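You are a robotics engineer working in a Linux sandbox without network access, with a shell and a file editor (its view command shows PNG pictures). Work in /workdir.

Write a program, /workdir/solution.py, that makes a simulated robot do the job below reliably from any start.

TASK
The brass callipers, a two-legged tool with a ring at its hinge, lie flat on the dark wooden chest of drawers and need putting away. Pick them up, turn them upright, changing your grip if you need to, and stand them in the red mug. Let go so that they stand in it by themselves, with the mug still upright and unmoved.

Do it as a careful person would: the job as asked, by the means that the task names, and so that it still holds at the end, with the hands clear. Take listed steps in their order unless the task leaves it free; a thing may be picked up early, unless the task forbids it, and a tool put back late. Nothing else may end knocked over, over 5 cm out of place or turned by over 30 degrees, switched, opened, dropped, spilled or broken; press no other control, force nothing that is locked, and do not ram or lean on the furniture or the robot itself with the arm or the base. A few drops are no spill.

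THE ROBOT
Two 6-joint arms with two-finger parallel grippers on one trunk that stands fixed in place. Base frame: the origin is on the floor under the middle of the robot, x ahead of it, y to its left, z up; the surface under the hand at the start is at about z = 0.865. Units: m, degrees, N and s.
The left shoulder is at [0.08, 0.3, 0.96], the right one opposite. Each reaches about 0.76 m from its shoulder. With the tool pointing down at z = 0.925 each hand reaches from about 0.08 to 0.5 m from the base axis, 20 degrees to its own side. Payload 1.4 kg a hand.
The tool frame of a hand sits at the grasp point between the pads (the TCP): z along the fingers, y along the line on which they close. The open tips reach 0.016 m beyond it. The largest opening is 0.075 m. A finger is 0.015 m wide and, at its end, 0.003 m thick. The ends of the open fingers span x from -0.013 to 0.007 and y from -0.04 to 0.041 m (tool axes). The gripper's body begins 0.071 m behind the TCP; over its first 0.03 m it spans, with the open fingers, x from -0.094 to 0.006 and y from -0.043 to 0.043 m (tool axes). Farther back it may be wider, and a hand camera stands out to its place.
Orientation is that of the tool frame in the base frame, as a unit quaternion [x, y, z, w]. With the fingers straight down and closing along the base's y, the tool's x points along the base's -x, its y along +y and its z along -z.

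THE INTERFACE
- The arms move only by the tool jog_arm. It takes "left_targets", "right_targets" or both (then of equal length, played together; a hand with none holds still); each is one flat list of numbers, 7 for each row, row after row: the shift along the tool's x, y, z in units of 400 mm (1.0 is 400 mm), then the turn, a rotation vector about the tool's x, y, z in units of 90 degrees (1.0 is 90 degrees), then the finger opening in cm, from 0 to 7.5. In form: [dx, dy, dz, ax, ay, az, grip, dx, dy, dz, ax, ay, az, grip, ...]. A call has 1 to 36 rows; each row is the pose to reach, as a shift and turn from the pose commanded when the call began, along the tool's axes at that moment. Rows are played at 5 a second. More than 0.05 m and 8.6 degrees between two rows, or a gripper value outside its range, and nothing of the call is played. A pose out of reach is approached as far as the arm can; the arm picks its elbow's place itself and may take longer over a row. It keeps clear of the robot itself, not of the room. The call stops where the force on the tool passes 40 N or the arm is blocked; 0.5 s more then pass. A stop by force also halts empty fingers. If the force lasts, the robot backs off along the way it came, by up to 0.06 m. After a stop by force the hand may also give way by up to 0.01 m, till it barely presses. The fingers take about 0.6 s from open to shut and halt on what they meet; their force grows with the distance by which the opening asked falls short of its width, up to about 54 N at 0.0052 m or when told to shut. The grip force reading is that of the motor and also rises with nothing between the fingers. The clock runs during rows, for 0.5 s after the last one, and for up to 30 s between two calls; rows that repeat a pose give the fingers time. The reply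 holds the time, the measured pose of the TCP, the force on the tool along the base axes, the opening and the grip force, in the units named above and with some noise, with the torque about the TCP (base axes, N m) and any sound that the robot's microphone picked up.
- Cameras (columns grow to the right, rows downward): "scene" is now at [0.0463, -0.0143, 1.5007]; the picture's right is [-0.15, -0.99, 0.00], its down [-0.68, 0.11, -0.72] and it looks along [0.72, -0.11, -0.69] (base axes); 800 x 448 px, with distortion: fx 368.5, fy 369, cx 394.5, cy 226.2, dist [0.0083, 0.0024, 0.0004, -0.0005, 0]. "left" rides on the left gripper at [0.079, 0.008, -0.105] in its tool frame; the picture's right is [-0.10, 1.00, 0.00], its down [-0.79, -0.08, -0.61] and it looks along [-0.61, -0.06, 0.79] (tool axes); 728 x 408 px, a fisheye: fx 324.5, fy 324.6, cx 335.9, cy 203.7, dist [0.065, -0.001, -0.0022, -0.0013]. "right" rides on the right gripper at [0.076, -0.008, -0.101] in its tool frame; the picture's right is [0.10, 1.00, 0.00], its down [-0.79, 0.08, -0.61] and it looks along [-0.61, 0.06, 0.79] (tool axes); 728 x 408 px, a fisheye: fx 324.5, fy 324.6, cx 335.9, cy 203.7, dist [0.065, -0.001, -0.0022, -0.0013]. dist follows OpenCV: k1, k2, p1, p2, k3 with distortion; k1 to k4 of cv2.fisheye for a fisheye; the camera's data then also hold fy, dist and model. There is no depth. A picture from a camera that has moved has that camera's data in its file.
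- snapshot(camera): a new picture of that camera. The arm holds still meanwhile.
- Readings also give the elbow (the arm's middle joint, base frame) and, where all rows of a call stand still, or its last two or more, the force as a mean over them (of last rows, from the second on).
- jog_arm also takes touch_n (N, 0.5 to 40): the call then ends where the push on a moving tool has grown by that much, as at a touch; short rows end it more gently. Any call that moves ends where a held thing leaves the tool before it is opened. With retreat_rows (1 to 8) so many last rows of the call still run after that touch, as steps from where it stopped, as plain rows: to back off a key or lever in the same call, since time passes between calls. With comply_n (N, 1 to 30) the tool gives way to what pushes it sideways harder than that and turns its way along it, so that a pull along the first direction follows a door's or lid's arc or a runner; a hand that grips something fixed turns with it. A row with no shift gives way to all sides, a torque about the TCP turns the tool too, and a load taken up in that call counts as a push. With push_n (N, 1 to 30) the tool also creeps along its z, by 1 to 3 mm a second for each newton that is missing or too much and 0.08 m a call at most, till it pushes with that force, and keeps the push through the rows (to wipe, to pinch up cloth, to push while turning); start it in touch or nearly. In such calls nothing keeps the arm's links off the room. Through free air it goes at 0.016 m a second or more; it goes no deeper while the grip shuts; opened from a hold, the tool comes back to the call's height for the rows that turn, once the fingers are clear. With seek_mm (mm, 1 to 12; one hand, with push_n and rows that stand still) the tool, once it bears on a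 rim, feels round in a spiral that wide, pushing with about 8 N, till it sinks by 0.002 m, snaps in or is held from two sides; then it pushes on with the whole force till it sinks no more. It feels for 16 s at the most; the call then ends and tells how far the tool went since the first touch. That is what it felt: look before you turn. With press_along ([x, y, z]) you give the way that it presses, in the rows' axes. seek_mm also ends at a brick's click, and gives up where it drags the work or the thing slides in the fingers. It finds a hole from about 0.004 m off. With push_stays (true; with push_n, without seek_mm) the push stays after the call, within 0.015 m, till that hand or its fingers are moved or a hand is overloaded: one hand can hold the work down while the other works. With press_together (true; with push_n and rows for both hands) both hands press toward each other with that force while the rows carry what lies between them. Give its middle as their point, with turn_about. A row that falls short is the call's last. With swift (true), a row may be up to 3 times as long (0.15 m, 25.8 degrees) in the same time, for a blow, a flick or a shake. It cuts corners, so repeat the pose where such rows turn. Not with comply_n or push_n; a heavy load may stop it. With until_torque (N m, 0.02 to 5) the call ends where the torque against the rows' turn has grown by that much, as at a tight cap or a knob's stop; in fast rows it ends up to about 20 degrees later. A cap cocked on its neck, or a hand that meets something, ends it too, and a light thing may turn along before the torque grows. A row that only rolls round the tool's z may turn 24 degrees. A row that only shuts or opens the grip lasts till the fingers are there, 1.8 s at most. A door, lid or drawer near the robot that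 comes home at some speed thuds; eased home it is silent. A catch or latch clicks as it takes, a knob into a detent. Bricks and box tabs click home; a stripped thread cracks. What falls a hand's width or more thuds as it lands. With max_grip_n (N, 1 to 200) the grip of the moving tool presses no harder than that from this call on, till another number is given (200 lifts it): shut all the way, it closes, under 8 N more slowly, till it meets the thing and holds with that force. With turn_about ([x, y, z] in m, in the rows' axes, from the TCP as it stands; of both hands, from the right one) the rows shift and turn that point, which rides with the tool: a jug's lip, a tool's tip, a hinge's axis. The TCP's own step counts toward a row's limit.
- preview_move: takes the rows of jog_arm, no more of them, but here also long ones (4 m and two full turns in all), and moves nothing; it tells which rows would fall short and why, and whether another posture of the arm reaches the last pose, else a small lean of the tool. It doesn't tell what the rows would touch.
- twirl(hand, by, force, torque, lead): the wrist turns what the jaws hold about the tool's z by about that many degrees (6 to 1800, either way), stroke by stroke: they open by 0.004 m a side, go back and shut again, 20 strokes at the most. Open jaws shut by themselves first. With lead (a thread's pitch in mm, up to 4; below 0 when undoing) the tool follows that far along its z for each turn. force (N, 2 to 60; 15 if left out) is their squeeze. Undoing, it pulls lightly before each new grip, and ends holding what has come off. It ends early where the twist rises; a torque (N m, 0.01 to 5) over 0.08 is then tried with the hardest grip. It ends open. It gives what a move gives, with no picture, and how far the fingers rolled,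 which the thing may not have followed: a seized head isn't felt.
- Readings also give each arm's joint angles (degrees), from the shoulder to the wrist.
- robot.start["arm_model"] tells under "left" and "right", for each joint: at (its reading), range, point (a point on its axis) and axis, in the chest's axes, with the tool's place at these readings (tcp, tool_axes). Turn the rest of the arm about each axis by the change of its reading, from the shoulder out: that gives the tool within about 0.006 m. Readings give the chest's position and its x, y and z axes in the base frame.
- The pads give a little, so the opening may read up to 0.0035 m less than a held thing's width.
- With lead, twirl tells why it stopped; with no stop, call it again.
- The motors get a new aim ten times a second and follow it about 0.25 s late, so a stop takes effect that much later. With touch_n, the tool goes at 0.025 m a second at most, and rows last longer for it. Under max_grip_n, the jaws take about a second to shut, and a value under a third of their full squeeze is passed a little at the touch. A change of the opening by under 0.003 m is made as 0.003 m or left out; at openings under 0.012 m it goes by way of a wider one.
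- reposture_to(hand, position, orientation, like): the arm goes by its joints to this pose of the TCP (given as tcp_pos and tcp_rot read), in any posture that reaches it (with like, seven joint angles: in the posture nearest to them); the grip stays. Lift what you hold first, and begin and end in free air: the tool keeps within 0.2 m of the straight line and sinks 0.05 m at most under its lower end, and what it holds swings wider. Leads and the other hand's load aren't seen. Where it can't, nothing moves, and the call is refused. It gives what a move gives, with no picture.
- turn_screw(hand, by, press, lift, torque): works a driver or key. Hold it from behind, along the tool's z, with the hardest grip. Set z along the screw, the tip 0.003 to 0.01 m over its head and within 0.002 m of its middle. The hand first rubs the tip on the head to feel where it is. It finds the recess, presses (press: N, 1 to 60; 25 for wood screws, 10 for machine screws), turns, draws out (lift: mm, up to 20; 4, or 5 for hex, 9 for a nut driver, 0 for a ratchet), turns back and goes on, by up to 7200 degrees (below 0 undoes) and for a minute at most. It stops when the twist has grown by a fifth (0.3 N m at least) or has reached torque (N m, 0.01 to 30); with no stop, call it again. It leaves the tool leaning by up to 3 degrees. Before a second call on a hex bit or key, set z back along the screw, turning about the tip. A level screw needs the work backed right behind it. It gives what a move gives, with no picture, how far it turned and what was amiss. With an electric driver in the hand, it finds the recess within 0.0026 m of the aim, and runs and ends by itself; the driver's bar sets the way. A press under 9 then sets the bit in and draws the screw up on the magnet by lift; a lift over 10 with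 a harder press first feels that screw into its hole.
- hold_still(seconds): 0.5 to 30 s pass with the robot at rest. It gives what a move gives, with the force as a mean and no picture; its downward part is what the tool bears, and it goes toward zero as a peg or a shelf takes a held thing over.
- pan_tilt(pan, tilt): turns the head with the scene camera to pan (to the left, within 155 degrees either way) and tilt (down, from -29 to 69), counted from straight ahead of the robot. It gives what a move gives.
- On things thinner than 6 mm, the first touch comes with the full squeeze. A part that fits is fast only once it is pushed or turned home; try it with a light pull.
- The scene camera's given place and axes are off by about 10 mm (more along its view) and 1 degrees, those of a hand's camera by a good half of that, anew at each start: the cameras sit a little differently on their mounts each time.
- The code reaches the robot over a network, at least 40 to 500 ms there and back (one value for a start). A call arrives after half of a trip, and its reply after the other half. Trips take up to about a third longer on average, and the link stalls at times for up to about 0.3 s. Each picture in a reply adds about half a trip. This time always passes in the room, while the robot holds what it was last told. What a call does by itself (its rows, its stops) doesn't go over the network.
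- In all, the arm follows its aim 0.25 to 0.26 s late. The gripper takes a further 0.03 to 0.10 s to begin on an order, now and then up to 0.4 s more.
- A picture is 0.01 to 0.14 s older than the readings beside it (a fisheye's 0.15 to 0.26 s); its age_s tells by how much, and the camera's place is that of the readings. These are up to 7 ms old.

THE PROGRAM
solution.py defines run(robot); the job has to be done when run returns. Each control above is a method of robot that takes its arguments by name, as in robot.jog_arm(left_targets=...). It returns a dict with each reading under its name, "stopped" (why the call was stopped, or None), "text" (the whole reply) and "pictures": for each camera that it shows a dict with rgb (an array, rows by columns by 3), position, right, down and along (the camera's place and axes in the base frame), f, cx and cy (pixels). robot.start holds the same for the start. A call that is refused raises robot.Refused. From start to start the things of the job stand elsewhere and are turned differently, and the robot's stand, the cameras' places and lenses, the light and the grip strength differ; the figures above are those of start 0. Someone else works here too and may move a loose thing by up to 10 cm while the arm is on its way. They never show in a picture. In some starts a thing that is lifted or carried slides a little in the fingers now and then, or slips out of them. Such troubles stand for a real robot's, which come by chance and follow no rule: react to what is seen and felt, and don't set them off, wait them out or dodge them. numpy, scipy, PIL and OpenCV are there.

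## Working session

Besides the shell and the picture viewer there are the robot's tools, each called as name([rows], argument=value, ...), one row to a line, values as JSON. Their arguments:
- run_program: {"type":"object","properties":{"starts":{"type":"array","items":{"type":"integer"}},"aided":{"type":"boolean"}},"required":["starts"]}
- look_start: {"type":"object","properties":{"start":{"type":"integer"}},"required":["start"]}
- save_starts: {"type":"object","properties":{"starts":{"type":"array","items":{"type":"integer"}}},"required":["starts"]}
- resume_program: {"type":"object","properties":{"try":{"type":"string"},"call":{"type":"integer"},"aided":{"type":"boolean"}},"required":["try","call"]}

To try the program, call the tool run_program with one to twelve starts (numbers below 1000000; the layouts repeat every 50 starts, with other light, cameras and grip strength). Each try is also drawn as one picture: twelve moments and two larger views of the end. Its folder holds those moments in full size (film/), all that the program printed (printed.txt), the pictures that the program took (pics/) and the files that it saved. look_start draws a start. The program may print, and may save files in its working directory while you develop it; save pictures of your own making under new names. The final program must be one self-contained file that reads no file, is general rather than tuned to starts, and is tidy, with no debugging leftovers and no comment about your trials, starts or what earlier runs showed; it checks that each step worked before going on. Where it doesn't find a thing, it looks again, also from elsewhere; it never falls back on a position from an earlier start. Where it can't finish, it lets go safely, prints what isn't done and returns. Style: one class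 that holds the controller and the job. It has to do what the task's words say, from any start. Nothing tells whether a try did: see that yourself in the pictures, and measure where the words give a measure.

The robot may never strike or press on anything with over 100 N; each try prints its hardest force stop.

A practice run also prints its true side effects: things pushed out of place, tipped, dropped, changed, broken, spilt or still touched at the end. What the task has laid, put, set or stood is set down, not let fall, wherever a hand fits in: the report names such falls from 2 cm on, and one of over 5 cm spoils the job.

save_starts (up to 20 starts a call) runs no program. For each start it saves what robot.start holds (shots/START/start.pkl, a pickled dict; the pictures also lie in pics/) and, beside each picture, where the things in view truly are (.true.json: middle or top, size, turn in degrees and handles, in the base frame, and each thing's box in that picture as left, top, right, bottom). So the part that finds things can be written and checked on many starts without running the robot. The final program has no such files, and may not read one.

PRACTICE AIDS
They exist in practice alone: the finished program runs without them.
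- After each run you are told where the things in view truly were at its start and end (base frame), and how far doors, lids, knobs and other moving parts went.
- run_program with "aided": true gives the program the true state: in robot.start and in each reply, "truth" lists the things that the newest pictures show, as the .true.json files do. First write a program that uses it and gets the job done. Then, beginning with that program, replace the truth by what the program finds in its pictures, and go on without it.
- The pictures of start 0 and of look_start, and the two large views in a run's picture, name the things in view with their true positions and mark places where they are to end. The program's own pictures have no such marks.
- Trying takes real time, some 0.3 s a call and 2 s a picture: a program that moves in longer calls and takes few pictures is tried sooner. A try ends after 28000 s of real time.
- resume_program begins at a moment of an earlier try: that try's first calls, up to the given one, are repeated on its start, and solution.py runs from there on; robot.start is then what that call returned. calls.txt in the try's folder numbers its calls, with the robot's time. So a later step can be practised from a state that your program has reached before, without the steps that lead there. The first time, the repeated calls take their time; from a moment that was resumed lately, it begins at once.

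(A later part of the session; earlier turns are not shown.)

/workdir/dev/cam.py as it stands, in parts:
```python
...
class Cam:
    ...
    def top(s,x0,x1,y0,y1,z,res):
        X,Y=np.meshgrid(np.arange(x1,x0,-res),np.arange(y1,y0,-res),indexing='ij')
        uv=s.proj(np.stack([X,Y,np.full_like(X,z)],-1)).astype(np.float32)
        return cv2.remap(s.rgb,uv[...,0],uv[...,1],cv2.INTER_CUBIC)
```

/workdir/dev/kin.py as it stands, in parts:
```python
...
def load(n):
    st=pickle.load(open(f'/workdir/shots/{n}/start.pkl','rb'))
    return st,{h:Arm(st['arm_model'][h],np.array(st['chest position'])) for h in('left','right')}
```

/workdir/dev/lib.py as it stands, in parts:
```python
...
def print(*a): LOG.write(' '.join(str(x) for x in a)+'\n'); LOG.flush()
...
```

View /workdir/dev/z.png

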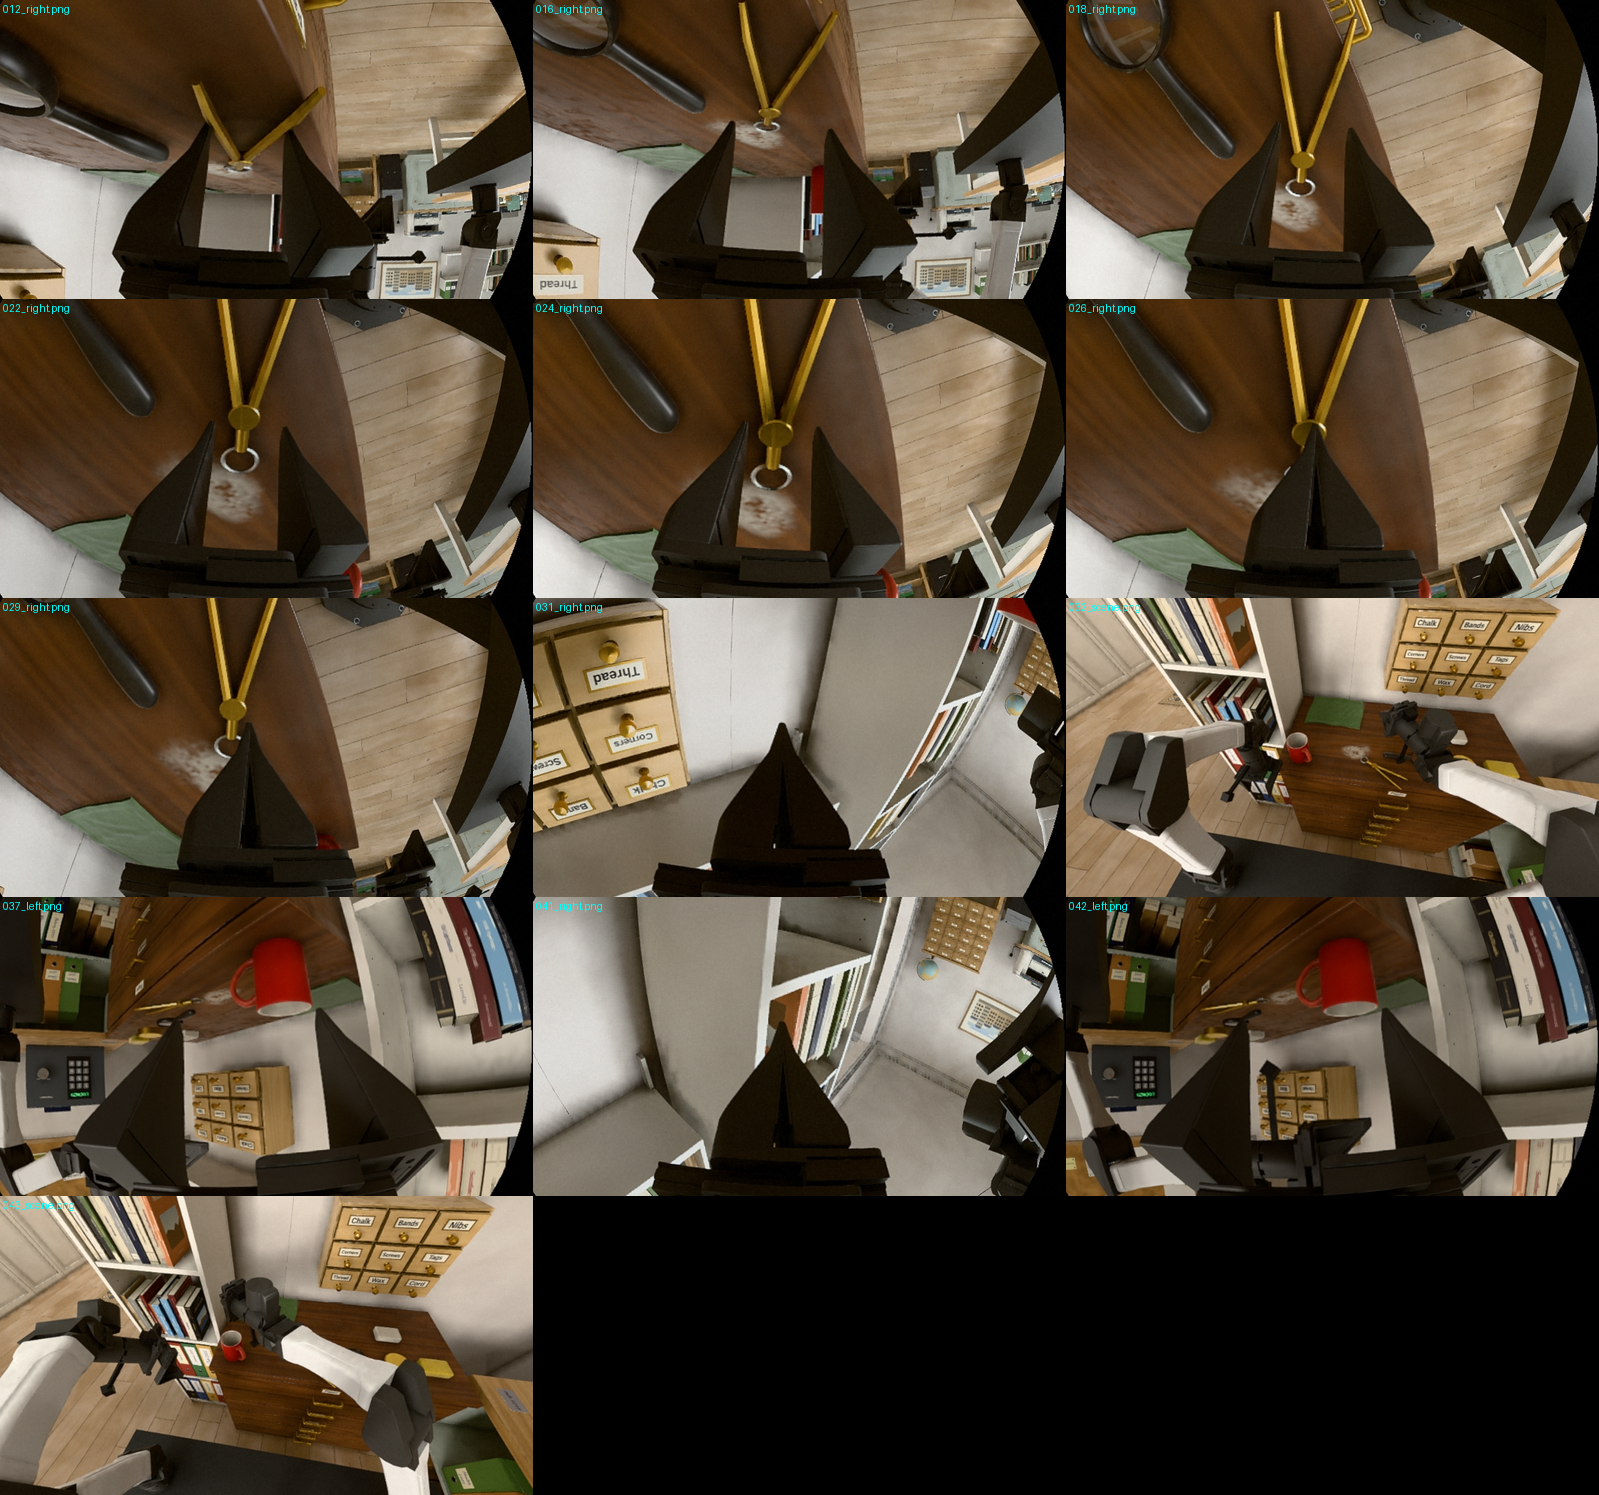

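```bash
cd /workdir/dev; cat > t5.py <<'E'
from cam import *
import pickle,json,glob
from PIL import Image
rows=[];prof=[]
for s in range(30):
    st=pickle.load(open(f'../shots/{s}/start.pkl','rb'))
    t={x['name']:x for x in json.load(open(f'../shots/{s}/pics/000_scene.true.json'))['things']}
    cx,cy,_=t['brass map callipers']['centre']
    c=Cam(st['pictures']['scene'])
    im=c.top(cx-0.32,cx-0.14,cy-0.25,cy+0.35,0.865,0.0015)[:120,:400]
    rows.append(np.clip(im.astype(float)*1.8,0,255).astype(np.uint8))
Image.fromarray(np.vstack([np.hstack(rows[i:i+4]) for i in range(0,28,4)])).save('z.png')
q=[]
for f in glob.glob('../runs/00[3-8]*/log.pkl'):
    for t,r in pickle.load(open(f,'rb')):
        if 'right_joint angles' in r: q.append(r['right_joint angles'])
q=np.array(q); print(np.sort(q[:,3])[:40]); print(q.min(0),q.max(0))
E
python3 t5.py
```

```text
[15.8 15.9 16.  16.3 16.3 17.4 17.6 17.9 18.8 19.  19.3 19.3 20.  22.1
 22.1 22.1 23.5 24.1 28.6 30.4 31.2 32.7 32.7 35.5 35.6 35.9 38.  39.5
 39.6 39.6 40.2 41.8 43.8 44.6 44.8 45.3 46.3 46.3 47.2 53.8]
[ -0.4   3.1   0.   15.8 -88.6  65.8 -42.5] [ 50.5  69.6   0.  143.1  87.9 108.6  35.6]
```

View /workdir/dev/z.png

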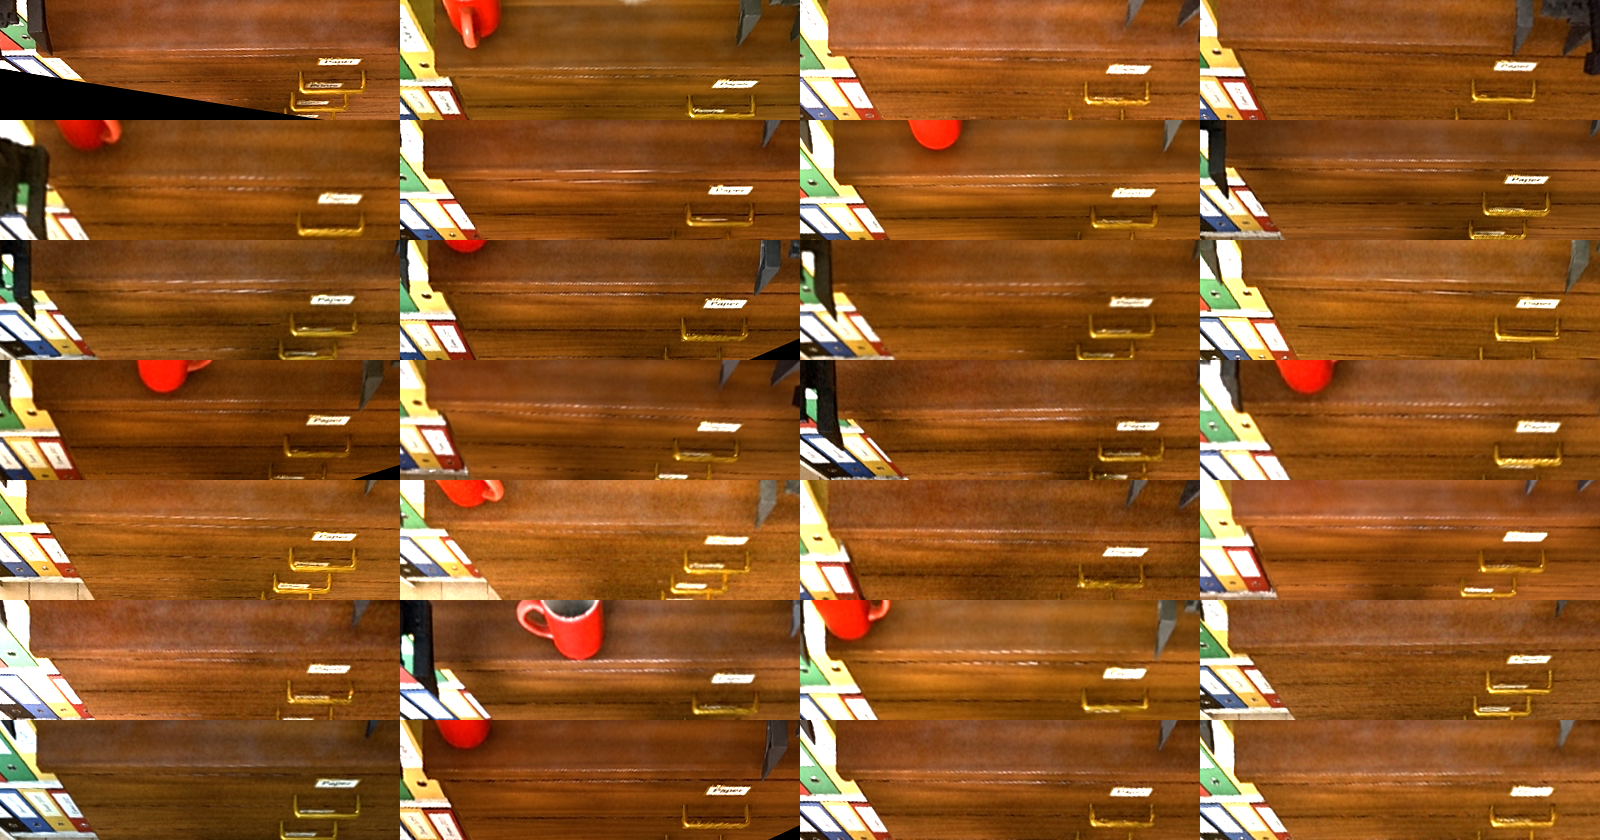

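```bash
cd /workdir && ls -la . dev runs shots | head -120 && cat dev/kin.py dev/cam.py dev/lib.py
```

```text
.:
total 36
drwxr-xr-x  7 agent agent 4096 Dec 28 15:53 .
drwxr-xr-x 22 root  root  4096 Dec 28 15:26 ..
drwxr-xr-x  2 agent agent 4096 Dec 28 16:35 dev
drwxr-xr-x  2 agent agent 4096 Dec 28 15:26 pics
drwxr-xr-x 10 agent agent 4096 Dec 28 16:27 runs
drwxr-xr-x 32 agent agent 4096 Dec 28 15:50 shots
-rw-r--r--  1 agent agent 4361 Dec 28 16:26 solution.py
drwxr-xr-x  3 agent agent 4096 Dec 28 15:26 start0

dev:
total 15304
drwxr-xr-x 2 agent agent    4096 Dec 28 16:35 .
drwxr-xr-x 7 agent agent    4096 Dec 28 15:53 ..
-rw-r--r-- 1 agent agent    1583 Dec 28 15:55 cam.py
-rw-r--r-- 1 agent agent     707 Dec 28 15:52 e1.py
-rw-r--r-- 1 agent agent    2314 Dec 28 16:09 e2.py
-rw-r--r-- 1 agent agent    1234 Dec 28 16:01 e3.py
-rw-r--r-- 1 agent agent    1468 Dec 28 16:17 e4.py
-rw-r--r-- 1 agent agent    2423 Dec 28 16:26 e5.py
-rw-r--r-- 1 agent agent    1516 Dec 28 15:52 kin.py
-rw-r--r-- 1 agent agent    1938 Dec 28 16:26 lib.py
-rw-r--r-- 1 agent agent 4153532 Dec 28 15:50 m0.png
-rw-r--r-- 1 agent agent 4263345 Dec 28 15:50 m1.png
-rw-r--r-- 1 agent agent 4443137 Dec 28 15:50 m2.png
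-rw-r--r-- 1 agent agent     498 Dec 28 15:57 mont.py
-rw-r--r-- 1 agent agent     560 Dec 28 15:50 summ.py
-rw-r--r-- 1 agent agent     533 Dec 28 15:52 t1.py
-rw-r--r-- 1 agent agent     749 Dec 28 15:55 t2.py
-rw-r--r-- 1 agent agent     786 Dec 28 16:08 t3.py
-rw-r--r-- 1 agent agent     895 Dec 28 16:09 t4.py
-rw-r--r-- 1 agent agent     802 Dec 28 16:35 t5.py
-rw-r--r-- 1 agent agent 1839923 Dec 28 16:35 z.png
-rw-r--r-- 1 agent agent  891300 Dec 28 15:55 z2.png

runs:
total 40
drwxr-xr-x 10 agent agent 4096 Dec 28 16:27 .
drwxr-xr-x  7 agent agent 4096 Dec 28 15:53 ..
drwxr-xr-x  4 agent agent 4096 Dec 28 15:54 003_start0
drwxr-xr-x  4 agent agent 4096 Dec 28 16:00 004_start4
drwxr-xr-x  4 agent agent 4096 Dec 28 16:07 005_start4
drwxr-xr-x  4 agent agent 4096 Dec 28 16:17 006_start4
drwxr-xr-x  4 agent agent 4096 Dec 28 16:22 007_start3
drwxr-xr-x  4 agent agent 4096 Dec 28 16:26 007_start4
drwxr-xr-x  4 agent agent 4096 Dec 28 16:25 007_start5
drwxr-xr-x  4 agent agent 4096 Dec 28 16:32 008_start4

shots:
total 128
drwxr-xr-x 32 agent agent 4096 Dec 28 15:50 .
drwxr-xr-x  7 agent agent 4096 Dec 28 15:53 ..
drwxr-xr-x  3 agent agent 4096 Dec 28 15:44 0
drwxr-xr-x  3 agent agent 4096 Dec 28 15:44 1
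drwxr-xr-x  3 agent agent 4096 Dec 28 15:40 10
drwxr-xr-x  3 agent agent 4096 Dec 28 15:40 11
drwxr-xr-x  3 agent agent 4096 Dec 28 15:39 12
drwxr-xr-x  3 agent agent 4096 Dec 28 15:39 13
drwxr-xr-x  3 agent agent 4096 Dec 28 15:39 14
drwxr-xr-x  3 agent agent 4096 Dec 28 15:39 15
drwxr-xr-x  3 agent agent 4096 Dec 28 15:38 16
drwxr-xr-x  3 agent agent 4096 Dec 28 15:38 17
drwxr-xr-x  3 agent agent 4096 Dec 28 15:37 18
drwxr-xr-x  3 agent agent 4096 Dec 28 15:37 19
drwxr-xr-x  3 agent agent 4096 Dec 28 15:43 2
drwxr-xr-x  3 agent agent 4096 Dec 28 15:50 20
drwxr-xr-x  3 agent agent 4096 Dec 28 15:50 21
drwxr-xr-x  3 agent agent 4096 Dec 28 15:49 22
drwxr-xr-x  3 agent agent 4096 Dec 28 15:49 23
drwxr-xr-x  3 agent agent 4096 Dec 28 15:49 24
drwxr-xr-x  3 agent agent 4096 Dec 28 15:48 25
drwxr-xr-x  3 agent agent 4096 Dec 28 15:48 26
drwxr-xr-x  3 agent agent 4096 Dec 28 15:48 27
drwxr-xr-x  3 agent agent 4096 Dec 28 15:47 28
drwxr-xr-x  3 agent agent 4096 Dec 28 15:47 29
drwxr-xr-x  3 agent agent 4096 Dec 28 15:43 3
drwxr-xr-x  3 agent agent 4096 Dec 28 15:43 4
drwxr-xr-x  3 agent agent 4096 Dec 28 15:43 5
drwxr-xr-x  3 agent agent 4096 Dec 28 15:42 6
drwxr-xr-x  3 agent agent 4096 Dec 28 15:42 7
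drwxr-xr-x  3 agent agent 4096 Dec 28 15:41 8
drwxr-xr-x  3 agent agent 4096 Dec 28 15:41 9
import numpy as np, pickle
from scipy.spatial.transform import Rotation as Rot
class Arm:
    def __init__(s,m,chest):
        s.at=np.array(m['at']); s.rng=np.array(m['range']); s.pt=np.array(m['point'])+chest
        s.ax=np.array(m['axis']); s.tcp=np.array(m['tcp'])+chest
        s.R=Rot.from_matrix(np.array(m['tool_axes']).T).as_matrix()
        s.idx=[i for i in range(7) if np.linalg.norm(s.ax[i])>0.5]
    def fk(s,q,full=False):
        R=np.eye(3); t=np.zeros(3); P=[];A=[]
        for i in s.idx:
            a=s.ax[i]/np.linalg.norm(s.ax[i])
            P.append(R@s.pt[i]+t); A.append(R@a)
            Ri=Rot.from_rotvec(a*np.radians(q[i]-s.at[i])).as_matrix()
            t=t+R@(s.pt[i]-Ri@s.pt[i]); R=R@Ri
        if full: return R@s.tcp+t,R@s.R,np.array(P),np.array(A)
        return R@s.tcp+t,R@s.R
    def ik(s,p,R,q0=None):
        q=(s.at if q0 is None else np.array(q0,float)).copy()
        for it in range(60):
            p1,R1,P,A=s.fk(q,True)
            e=np.r_[p-p1,0.2*Rot.from_matrix(R@R1.T).as_rotvec()]
            if np.linalg.norm(e)<1e-4: break
            J=np.vstack([np.cross(A,p1-P).T,0.2*A.T])
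            d=J.T@np.linalg.solve(J@J.T+1e-4*np.eye(6),e)
            d*=min(1,0.4/np.abs(d).max())
            q[s.idx]+=np.degrees(d); q=np.clip(q,s.rng[:,0],s.rng[:,1])
        return q,np.linalg.norm(e)
def load(n):
    st=pickle.load(open(f'/workdir/shots/{n}/start.pkl','rb'))
    return st,{h:Arm(st['arm_model'][h],np.array(st['chest position'])) for h in('left','right')}
import numpy as np, cv2
class Cam:
    def __init__(s,p):
        s.rgb=p['rgb']; s.pos=np.array(p['position'],float)
        M=np.array([p['right'],p['down'],p['along']],float).T
        u,_,vt=np.linalg.svd(M); s.R=u@vt
        s.f=np.array([p['f'],p.get('fy',p['f'])]); s.c=np.array([p['cx'],p['cy']]); s.k=np.array(p.get('dist',[0]*5),float); s.fish=p.get('model')=='fisheye'
    def proj(s,P):
        Q=(np.asarray(P,float)-s.pos)@s.R
        x,y,z=Q[...,0],Q[...,1],Q[...,2]; k=s.k
        if s.fish:
            r=np.hypot(x,y)+1e-12; t=np.arctan2(r,z); t2=t*t
            g=t*(1+t2*(k[0]+t2*(k[1]+t2*(k[2]+t2*k[3]))))/r
            uv=np.stack([x*g,y*g],-1)
        else:
            x=x/z;y=y/z; r2=x*x+y*y; g=1+r2*(k[0]+r2*(k[1]+r2*k[4]))
            uv=np.stack([x*g+2*k[2]*x*y+k[3]*(r2+2*x*x),y*g+k[2]*(r2+2*y*y)+2*k[3]*x*y],-1)
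        return uv*s.f+s.c
    def ray(s,uv):
        uv=np.asarray(uv,float); sh=uv.shape[:-1]
        K=np.array([[s.f[0],0,s.c[0]],[0,s.f[1],s.c[1]],[0,0,1]])
        n=(cv2.fisheye.undistortPoints if s.fish else cv2.undistortPoints)(uv.reshape(-1,1,2),K,s.k).reshape(-1,2)
        d=np.c_[n,np.ones(len(n))]@s.R.T
        return (d/np.linalg.norm(d,axis=1,keepdims=True)).reshape(*sh,3)
    def onz(s,uv,z):
        d=s.ray(uv); return s.pos+d*((z-s.pos[2])/d[...,2])[...,None]
    def top(s,x0,x1,y0,y1,z,res):
        X,Y=np.meshgrid(np.arange(x1,x0,-res),np.arange(y1,y0,-res),indexing='ij')
        uv=s.proj(np.stack([X,Y,np.full_like(X,z)],-1)).astype(np.float32)
        return cv2.remap(s.rgb,uv[...,0],uv[...,1],cv2.INTER_CUBIC)
import numpy as np, pickle, cv2, time
from scipy.spatial.transform import Rotation as Rot
LOG=open('log.txt','w')
def print(*a): LOG.write(' '.join(str(x) for x in a)+'\n'); LOG.flush()
DOWN=np.diag([-1.,1,-1])
def rot(ax,deg): return Rot.from_euler(ax,deg,degrees=True).as_matrix()
def orient(yaw,tilt): return rot('z',yaw)@rot('y',-tilt)@DOWN
class Ctl:
    def __init__(s,robot):
        s.r=robot; s.last=robot.start; s.grip={'left':7.5,'right':7.5}; s.log=[]; s.aim={h:s.pose(h) for h in('left','right')}
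    def pose(s,h='right'):
        return np.array(s.last[h+'_tcp_pos']),Rot.from_quat(s.last[h+'_tcp_rot']).as_matrix()
    def rec(s,tag,r):
        s.last=r; s.log.append((tag,r)); return r
    def move(s,p,R,h='right',grip=None,step=0.03,turn=7,hold=0,**kw):
        p0,R0=s.aim[h]; s.aim[h]=(np.array(p,float),R)
        if grip is not None: s.grip[h]=grip
        d=R0.T@(np.array(p)-p0); w=Rot.from_matrix(R0.T@R).as_rotvec(degrees=True)
        n=int(max(1,np.ceil(np.linalg.norm(d)/step),np.ceil(np.linalg.norm(w)/turn)))
        rows=[]
        for i in list(range(1,n+1))+[n]*hold: rows+=[*(d*i/n/0.4),*(w*i/n/90),s.grip[h]]
        r=s.rec('move',s.r.jog_arm(**{h+'_targets':[float(x) for x in rows]},**kw))
        p1,R1=s.pose(h)
        if r['stopped']: s.aim[h]=(p1,R1)
        print('move',h,np.round(p,4),'err',np.round((p1-p)*1000,1),np.round(Rot.from_matrix(R1@R.T).as_rotvec(degrees=True),1),'F',r[h+'_wrist_force'],'gap',r[h+'_finger_gap'],r['stopped'],'t',r['time'])
        return r
    def settle(s,p,R,h='right',n=2):
        for i in range(n):
            p1,R1=s.pose(h); a,A=s.aim[h]
            if np.linalg.norm(p1-p)<0.002: break
            s.move(a+p-p1,R@R1.T@A,h)
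    def snap(s,c,tag=''):
        r=s.r.snapshot(camera=c); r['state']={k:v for k,v in s.last.items() if k!='pictures'}; s.log.append((tag,r)); return r
    def dump(s,name='log.pkl'):
        pickle.dump(s.log,open(name,'wb'))
```

View /workdir/start0/pics/000_scene.png

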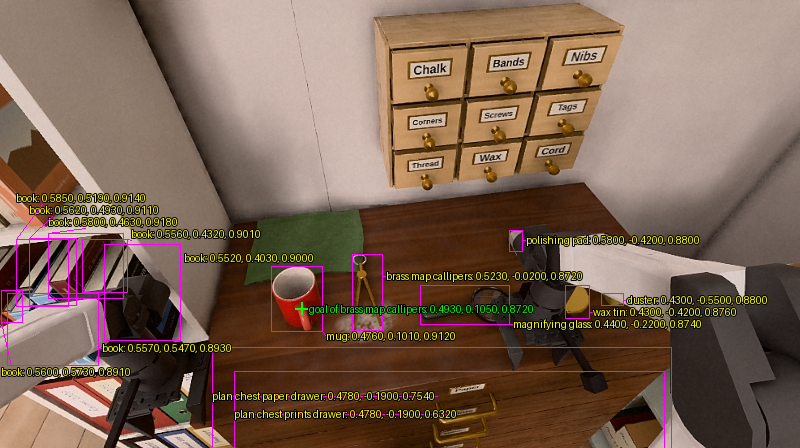

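```bash
cd /workdir && cat dev/e5.py dev/mont.py dev/summ.py && cat runs/008_start4/log.txt | cut -c1-220 && python3 dev/summ.py | head -40; ls runs/008_start4 runs/008_start4/pics runs/008_start4/film
```

```text
def thing(r,name):
    for t in r.get('truth',[]):
        if t['name']==name: return t
def show(c,cams=('scene',)):
    for k in cams: r=c.snap(k)
    t=thing(r,'brass map callipers'); print('   truth',t and {k:t[k] for k in t if k not in('name','box','size')})
    return t
def run(robot):
    try: go(robot)
    finally: C.dump()
def go(robot):
    global C
    C=c=Ctl(robot)
    t=thing(robot.start,'brass map callipers'); cc=np.array(t['centre']); c0=cc.copy(); mug=np.array(thing(robot.start,'red mug')['top'])
    p,R=c.pose()
    c.move(p+[0,0,0.08],R)
    tilt=32
    R=orient(0,tilt); g=cc+[0.06-0.095,0,0]; g[2]=0.865
    tcp=g-R[:,2]*0.016
    c.move(tcp+[-0.03,0,0.05],R,grip=6.5)
    c.move(tcp+[0,0,0.018],R); c.settle(tcp+[0,0,0.018],R,n=1)
    a,A=c.aim['right']; c.move([a[0],a[1],tcp[2]-0.006],A,step=0.008)
    a,A=c.aim['right']
    r=c.move(a,A,grip=0,hold=5,max_grip_n=25); print(r['right_grip_force'])
    for u,v,y,tl in ((-0.11,-0.02,15,32),(-0.16,-0.08,45,32),(-0.175,-0.14,62,32)):
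        R=orient(y,tl); tcp=np.array([c0[0]+u,c0[1]+v,0.865])-R[:,2]*0.016
        r=c.move(tcp+[0,0,-0.004],R,step=0.012,turn=4)
        if r['stopped']: return
    show(c,('right',))
    a,A=c.aim['right']; c.move(a+[0,0,0.006],A,grip=5.5,hold=3)
    c.move(a+[0,0,0.06],A)
    t=show(c,('right',))
    yaw=t['yaw']+90; ax=np.array([np.cos(np.radians(yaw)),np.sin(np.radians(yaw)),0])
    h=np.array(t['centre'])+0.040*ax; h[2]=0.865
    R=orient(yaw,0); tcp=h-R[:,2]*0.016
    c.move(tcp+[0,0,0.045]-0.07*ax,R,grip=4); show(c,('right',))
    c.move(tcp+[0,0,0.02],R); c.settle(tcp+[0,0,0.02],R,n=1)
    show(c,('right',))
    a,A=c.aim['right']; c.move([a[0],a[1],tcp[2]-0.008],A,step=0.008)
    show(c,('right',))
    a,A=c.aim['right']
    r=c.move(a,A,grip=0,hold=3,max_grip_n=200); print(r['right_grip_force'])
    show(c,('right',))
    if c.move(tcp+[-0.005,0,0.045],R,step=0.01)['stopped']: return
    show(c,('right',))
    if c.move([c0[0]-0.06,c0[1]-0.03,1.04],orient(30,85))['stopped']: return
    show(c,('right','scene'))
    az=np.degrees(np.arctan2(mug[1]+0.3,mug[0]-0.06))
    R=orient(az,88); T=np.array([mug[0],mug[1],0.96+0.135+0.025])
    if c.move(T+[-0.05,-0.08,0],R)['stopped']: return
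    p,Rl=c.pose('left'); c.move([0.25,0.3,0.98],Rl,'left')
    c.move([0.30,0.32,1.03],orient(-40,45),'left')
    show(c,('left',))
    c.move(T,R); c.settle(T,R)
    show(c,('right','left','scene'))
import sys,glob
from PIL import Image,ImageDraw
d=sorted(glob.glob(f'/workdir/runs/{sys.argv[1]}*'))[-1]
fs=[f for f in sorted(glob.glob(d+'/pics/*.png')) if '000_' not in f]
if len(sys.argv)>2: fs=eval('fs['+sys.argv[2]+']')
w,h=533,299
W=Image.new('RGB',(w*3,h*((len(fs)+2)//3)))
for i,f in enumerate(fs):
    im=Image.open(f).resize((w,h),Image.LANCZOS); ImageDraw.Draw(im).text((3,3),f.split('/')[-1],fill=(0,255,255)); W.paste(im,(i%3*w,i//3*h))
W.save('/workdir/dev/z.png'); print(d,len(fs))
import json,pickle,glob,sys
import numpy as np
for s in sorted(int(p.split('/')[1]) for p in glob.glob('shots/*')):
    st=pickle.load(open(f'shots/{s}/start.pkl','rb'))
    t={x['name']:x for x in json.load(open(f'shots/{s}/pics/000_scene.true.json'))['things']}
    c=t.get('brass map callipers',{}); m=t.get('red mug',{})
    print(s,st['head pan, tilt'],np.round(st['left_tcp_pos'],2),np.round(st['right_tcp_pos'],2),c.get('centre'),c.get('yaw'),c.get('size'),m.get('top'),m.get('yaw'), np.round(np.array(m['top'])-c['centre'],3)[:2] if m and c else None)
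move right [ 0.3979 -0.2997  0.9656] err [-0.6 -0.2 -5.3] [-0.   0.9 -0. ] F [-3.1, -0.7, -2.2] gap 0.0749 None t 1.2
move right [ 0.5495 -0.02    0.9286] err [ 0.1 -1.6  4.7] [ 0.3 -0.   0.1] F [-11.7, -8.5, -2.6] gap 0.065 None t 4.2
move right [ 0.5795 -0.02    0.8966] err [ 0.8  2.3 12.6] [ 1.  -1.6 -0.3] F [-4.4, -1.3, 2.0] gap 0.065 None t 5.2
move right [ 0.5787 -0.0223  0.8839] err [-0.3  3.3 18.6] [ 1.6 -2.2 -0.5] F [-2.0, 0.2, 0.3] gap 0.065 None t 6.1
move right [ 0.5787 -0.0223  0.8726] err [-0.3  2.8 11.6] [ 1.1 -1.5 -0.5] F [0.0, 1.1, 0.5] gap 0.065 None t 7.2
move right [ 0.5787 -0.0223  0.8726] err [-0.4  2.2 12.3] [ 1.  -2.  -0.5] F [2.4, 1.7, 0.6] gap 0.0452 None t 10.1
22.9
move right [ 0.5048 -0.0422  0.8746] err [5.5 1.3 9.5] [ 1.2 -2.5 -0.9] F [8.1, 5.2, 1.0] gap 0.0452 None t 12.3
move right [ 0.457  -0.106   0.8746] err [2.9 6.8 7.2] [ 1.6 -2.1 -0.4] F [7.5, 2.6, -0.3] gap 0.0448 None t 14.6
move right [ 0.444  -0.1675  0.8746] err [2.6 6.5 5.9] [ 1.9 -2.2 -0.4] F [1.0, 1.7, 0.0] gap 0.0448 None t 16.5
   truth {'centre': [0.466, -0.121, 0.87], 'yaw': -29.0, 'tilt': 90, 'foot_top_z': [0.864, 0.877]}
move right [ 0.444  -0.1675  0.8806] err [-3.3  3.7 -0.1] [ 1.5 -1.1 -0.5] F [1.1, 1.1, -2.6] gap 0.0547 None t 18.2
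move right [ 0.444  -0.1675  0.9346] err [-5.9  2.5 -0.5] [ 1.4 -0.7 -0.4] F [0.2, 1.2, -3.0] gap 0.0547 None t 19.4
   truth {'centre': [0.465, -0.121, 0.87], 'yaw': -30.0, 'tilt': 90, 'foot_top_z': [0.864, 0.875]}
move right [ 0.45  -0.147  0.926] err [-4.6 -0.4  8.5] [ 1.5 -1.9 -0.3] F [-9.6, -5.0, -3.0] gap 0.0399 None t 21.3
   truth {'centre': [0.465, -0.121, 0.87], 'yaw': -30.0, 'tilt': 90, 'foot_top_z': [0.864, 0.875]}
move right [ 0.485  -0.0864  0.901 ] err [-7.8 -9.  15. ] [ 1.6 -2.1 -0.3] F [-3.4, -2.1, -0.9] gap 0.0399 None t 22.9
move right [ 0.4928 -0.0773  0.886 ] err [-15.6 -17.7  27.9] [ 3.2 -4.2 -0.4] F [0.4, -0.8, 0.8] gap 0.0399 None t 23.8
   truth {'centre': [0.465, -0.121, 0.87], 'yaw': -30.0, 'tilt': 90, 'foot_top_z': [0.864, 0.875]}
move right [ 0.4928 -0.0773  0.873 ] err [-15.4 -17.   23.2] [ 2.8 -3.5 -0.4] F [-9.2, -6.5, -1.9] gap 0.0399 None t 25.2
   truth {'centre': [0.465, -0.121, 0.87], 'yaw': -30.0, 'tilt': 90, 'foot_top_z': [0.864, 0.875]}
move right [ 0.4928 -0.0773  0.873 ] err [-15.5 -17.2  24.4] [ 2.7 -3.6 -0.3] F [-5.2, -2.9, -1.5] gap 0.0 None t 27.2
45.5
   truth {'centre': [0.465, -0.121, 0.87], 'yaw': -30.0, 'tilt': 90, 'foot_top_z': [0.864, 0.875]}
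move right [ 0.48   -0.0864  0.926 ] err [-17.8 -17.3  15.4] [ 2.2 -3.2 -0.1] F [-1.0, -0.2, -1.1] gap 0.0 None t 29.4
   truth {'centre': [0.465, -0.121, 0.87], 'yaw': -30.0, 'tilt': 90, 'foot_top_z': [0.864, 0.875]}
move right [ 0.563 -0.05   1.04 ] err [-26.4 -25.5  36.8] [ 2.5 -4.7 -0.2] F [1.3, 0.3, 2.7] gap 0.0 None t 33.0
   truth {'centre': [0.465, -0.121, 0.87], 'yaw': -30.0, 'tilt': 90, 'foot_top_z': [0.864, 0.875]}
move right [0.437 0.124 1.12 ] err [-31.2 -28.5  29. ] [ 3.4 -3.7 -0.4] F [-2.0, -4.6, -3.3] gap 0.0 None t 36.0
move left [0.25 0.3  0.98] err [-0.3  0.2 -2.4] [ 0.   0.8 -0.1] F [-1.3, 1.4, -2.6] gap 0.0749 None t 37.5
move left [0.3  0.32 1.03] err [ 0.3 -0.4  1.4] [ 0.2  0.1 -0.1] F [-0.3, -1.7, 0.0] gap 0.0749 None t 40.0
   truth {'centre': [0.465, -0.121, 0.87], 'yaw': -30.0, 'tilt': 90, 'foot_top_z': [0.864, 0.875]}
move right [0.487 0.204 1.12 ] err [-30.9 -30.1  38.7] [ 3.4 -3.7 -0.5] F [-5.4, -6.4, -1.6] gap 0.0 None t 41.8
move right [0.5179 0.2341 1.0813] err [-31.  -26.   42.1] [ 3.1 -4.3 -0.4] F [-9.0, -8.3, -3.5] gap 0.0 None t 43.0
move right [0.518  0.23   1.0779] err [-27.8 -24.9  44. ] [ 3.  -4.6 -0.6] F [-1.3, -1.1, 0.8] gap 0.0 None t 43.9
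   truth {'centre': [0.465, -0.121, 0.87], 'yaw': -30.0, 'tilt': 90, 'foot_top_z': [0.864, 0.875]}
0 [-8.8, 43.6] [0.31 0.3  0.88] [ 0.31 -0.3   0.88] [0.523, -0.02, 0.872] -90.0 [0.058, 0.01, 0.19] [0.493, 0.105, 0.872] -166.0 [-0.03   0.125]
1 [12.9, 47.9] [0.4  0.3  0.89] [ 0.4  -0.3   0.89] [0.573, -0.12, 0.872] -90.0 [0.058, 0.01, 0.19] [0.442, 0.122, 0.872] -179.0 [-0.131  0.242]
2 [-25.5, 59.5] [0.4  0.3  0.89] [ 0.4  -0.3   0.89] [0.573, -0.12, 0.872] -90.0 [0.058, 0.01, 0.19] [0.504, -0.022, 0.872] -7.0 [-0.069  0.098]
3 [-10.4, 44.0] [0.4  0.3  0.89] [ 0.4  -0.3   0.89] [0.623, -0.12, 0.872] -90.0 [0.058, 0.01, 0.19] [0.564, 0.09, 0.872] -103.0 [-0.059  0.21 ]
4 [8.7, 51.5] [0.31 0.3  0.89] [ 0.4  -0.3   0.89] [0.623, -0.02, 0.872] -90.0 [0.058, 0.01, 0.19] [0.487, 0.204, 0.872] -129.0 [-0.136  0.224]
5 [1.2, 58.3] [0.4  0.3  0.89] [ 0.4  -0.3   0.89] [0.573, -0.07, 0.872] -90.0 [0.058, 0.01, 0.19] [0.518, 0.141, 0.872] -156.0 [-0.055  0.211]
6 [-11.6, 59.3] [0.4  0.3  0.89] [ 0.4  -0.3   0.89] [0.573, -0.07, 0.872] -90.0 [0.058, 0.01, 0.19] [0.438, 0.076, 0.872] -71.0 [-0.135  0.146]
7 [27.6, 52.1] [0.31 0.3  0.89] [ 0.4  -0.3   0.89] [0.573, -0.02, 0.872] -90.0 [0.058, 0.01, 0.19] [0.53, 0.099, 0.872] -7.0 [-0.043  0.119]
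8 [3.4, 56.2] [0.31 0.3  0.89] [ 0.4  -0.3   0.89] [0.573, -0.02, 0.872] -90.0 [0.058, 0.01, 0.19] [0.541, 0.143, 0.872] 102.0 [-0.032  0.163]
9 [22.5, 45.2] [0.4  0.3  0.89] [ 0.39 -0.3   0.88] [0.623, -0.07, 0.872] -90.0 [0.058, 0.01, 0.19] [0.493, 0.176, 0.872] 36.0 [-0.13   0.246]
10 [7.2, 54.1] [0.31 0.3  0.89] [ 0.39 -0.3   0.89] [0.573, -0.02, 0.872] -90.0 [0.058, 0.01, 0.19] [0.492, 0.163, 0.872] -4.0 [-0.081  0.183]
11 [-2.3, 56.1] [0.4  0.3  0.89] [ 0.4  -0.3   0.89] [0.623, -0.07, 0.872] -90.0 [0.058, 0.01, 0.19] [0.544, 0.142, 0.872] 46.0 [-0.079  0.212]
12 [16.7, 41.6] [0.4  0.3  0.89] [ 0.4  -0.3   0.89] [0.623, -0.07, 0.872] -90.0 [0.058, 0.01, 0.19] [0.46, 0.032, 0.872] -99.0 [-0.163  0.102]
13 [9.0, 50.1] [0.4  0.3  0.89] [ 0.4  -0.3   0.89] [0.573, -0.12, 0.872] -90.0 [0.058, 0.01, 0.19] [0.48, 0.121, 0.872] -143.0 [-0.093  0.241]
14 [-20.1, 47.9] [0.3  0.3  0.89] [ 0.4  -0.3   0.89] [0.573, -0.02, 0.872] -90.0 [0.058, 0.01, 0.19] [0.506, 0.105, 0.872] -26.0 [-0.067  0.125]
15 [13.2, 59.8] [0.4  0.3  0.89] [ 0.4  -0.3   0.89] [0.623, -0.02, 0.872] -90.0 [0.058, 0.01, 0.19] [0.462, 0.169, 0.872] -79.0 [-0.161  0.189]
16 [3.6, 41.3] [0.4  0.3  0.89] [ 0.4  -0.3   0.89] [0.573, -0.07, 0.872] -90.0 [0.058, 0.01, 0.19] [0.462, 0.031, 0.872] 108.0 [-0.111  0.101]
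17 [-10.7, 60.3] [0.3  0.3  0.89] [ 0.31 -0.3   0.88] [0.523, -0.07, 0.872] -90.0 [0.058, 0.01, 0.19] [0.371, 0.166, 0.872] -126.0 [-0.152  0.236]
18 [21.2, 65.4] [0.4  0.3  0.89] [ 0.4  -0.3   0.89] [0.573, -0.12, 0.872] -90.0 [0.058, 0.01, 0.19] [0.501, 0.021, 0.872] -90.0 [-0.072  0.141]
19 [12.8, 61.9] [0.4  0.3  0.89] [ 0.4  -0.3   0.89] [0.573, -0.12, 0.872] -90.0 [0.058, 0.01, 0.19] [0.486, 0.078, 0.872] 58.0 [-0.087  0.198]
20 [-20.4, 45.3] [0.39 0.3  0.89] [ 0.4  -0.3   0.89] [0.573, -0.07, 0.872] -90.0 [0.058, 0.01, 0.19] [0.485, 0.146, 0.872] 82.0 [-0.088  0.216]
21 [-13.4, 60.0] [0.31 0.3  0.89] [ 0.4  -0.3   0.89] [0.573, -0.02, 0.872] -90.0 [0.058, 0.01, 0.19] [0.4, 0.056, 0.872] 97.0 [-0.173  0.076]
22 [-7.7, 61.3] [0.4  0.3  0.87] [ 0.4  -0.3   0.89] [0.623, -0.07, 0.872] -90.0 [0.058, 0.01, 0.19] None None None
23 [-5.5, 40.6] [0.4  0.3  0.89] [ 0.4  -0.3   0.89] [0.573, -0.07, 0.872] -90.0 [0.058, 0.01, 0.19] [0.562, 0.166, 0.872] -119.0 [-0.011  0.236]
24 [-4.2, 43.9] [0.4  0.3  0.89] [ 0.4  -0.3   0.89] [0.573, -0.07, 0.872] -90.0 [0.058, 0.01, 0.19] [0.49, 0.055, 0.872] 6.0 [-0.083  0.125]
25 [24.2, 44.1] [0.4  0.3  0.89] [ 0.4  -0.3   0.89] [0.623, -0.07, 0.872] -90.0 [0.058, 0.01, 0.19] [0.479, 0.171, 0.872] 4.0 [-0.144  0.241]
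26 [-16.3, 60.0] [0.4  0.3  0.89] [ 0.4  -0.3   0.89] [0.573, -0.07, 0.872] -90.0 [0.058, 0.01, 0.19] [0.498, 0.175, 0.872] -46.0 [-0.075  0.245]
27 [-18.4, 59.7] [0.4  0.3  0.89] [ 0.4  -0.3   0.89] [0.573, -0.07, 0.872] -90.0 [0.058, 0.01, 0.19] [0.563, 0.046, 0.872] 97.0 [-0.01   0.116]
28 [15.7, 58.9] [0.31 0.3  0.89] [ 0.31 -0.3   0.88] [0.523, -0.07, 0.872] -90.0 [0.058, 0.01, 0.19] [0.463, 0.174, 0.872] -22.0 [-0.06   0.244]
29 [-11.9, 54.9] [0.4  0.3  0.89] [ 0.4  -0.3   0.89] [0.623, -0.07, 0.872] -90.0 [0.058, 0.01, 0.19] [0.54, 0.155, 0.872] -37.0 [-0.083  0.225]
runs/008_start4:
calls.txt
film
film.png
log.pkl
log.txt
pics
printed.txt
solution.py

runs/008_start4/film:
00_0s.png
01_5s.png
02_12s.png
03_12s.png
04_18s.png
05_24s.png
06_29s.png
07_34s.png
08_40s.png
09_40s.png
10_45s.png
11_45s.png

runs/008_start4/pics:
000_left.json
000_left.png
000_right.json
000_right.png
000_scene.json
000_scene.png
012_right.json
012_right.png
016_right.json
016_right.png
018_right.json
018_right.png
022_right.json
022_right.png
024_right.json
024_right.png
026_right.json
026_right.png
029_right.json
029_right.png
031_right.json
031_right.png
032_scene.json
032_scene.png
037_left.json
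037_left.png
041_right.json
041_right.png
042_left.json
042_left.png
043_scene.json
043_scene.png
```

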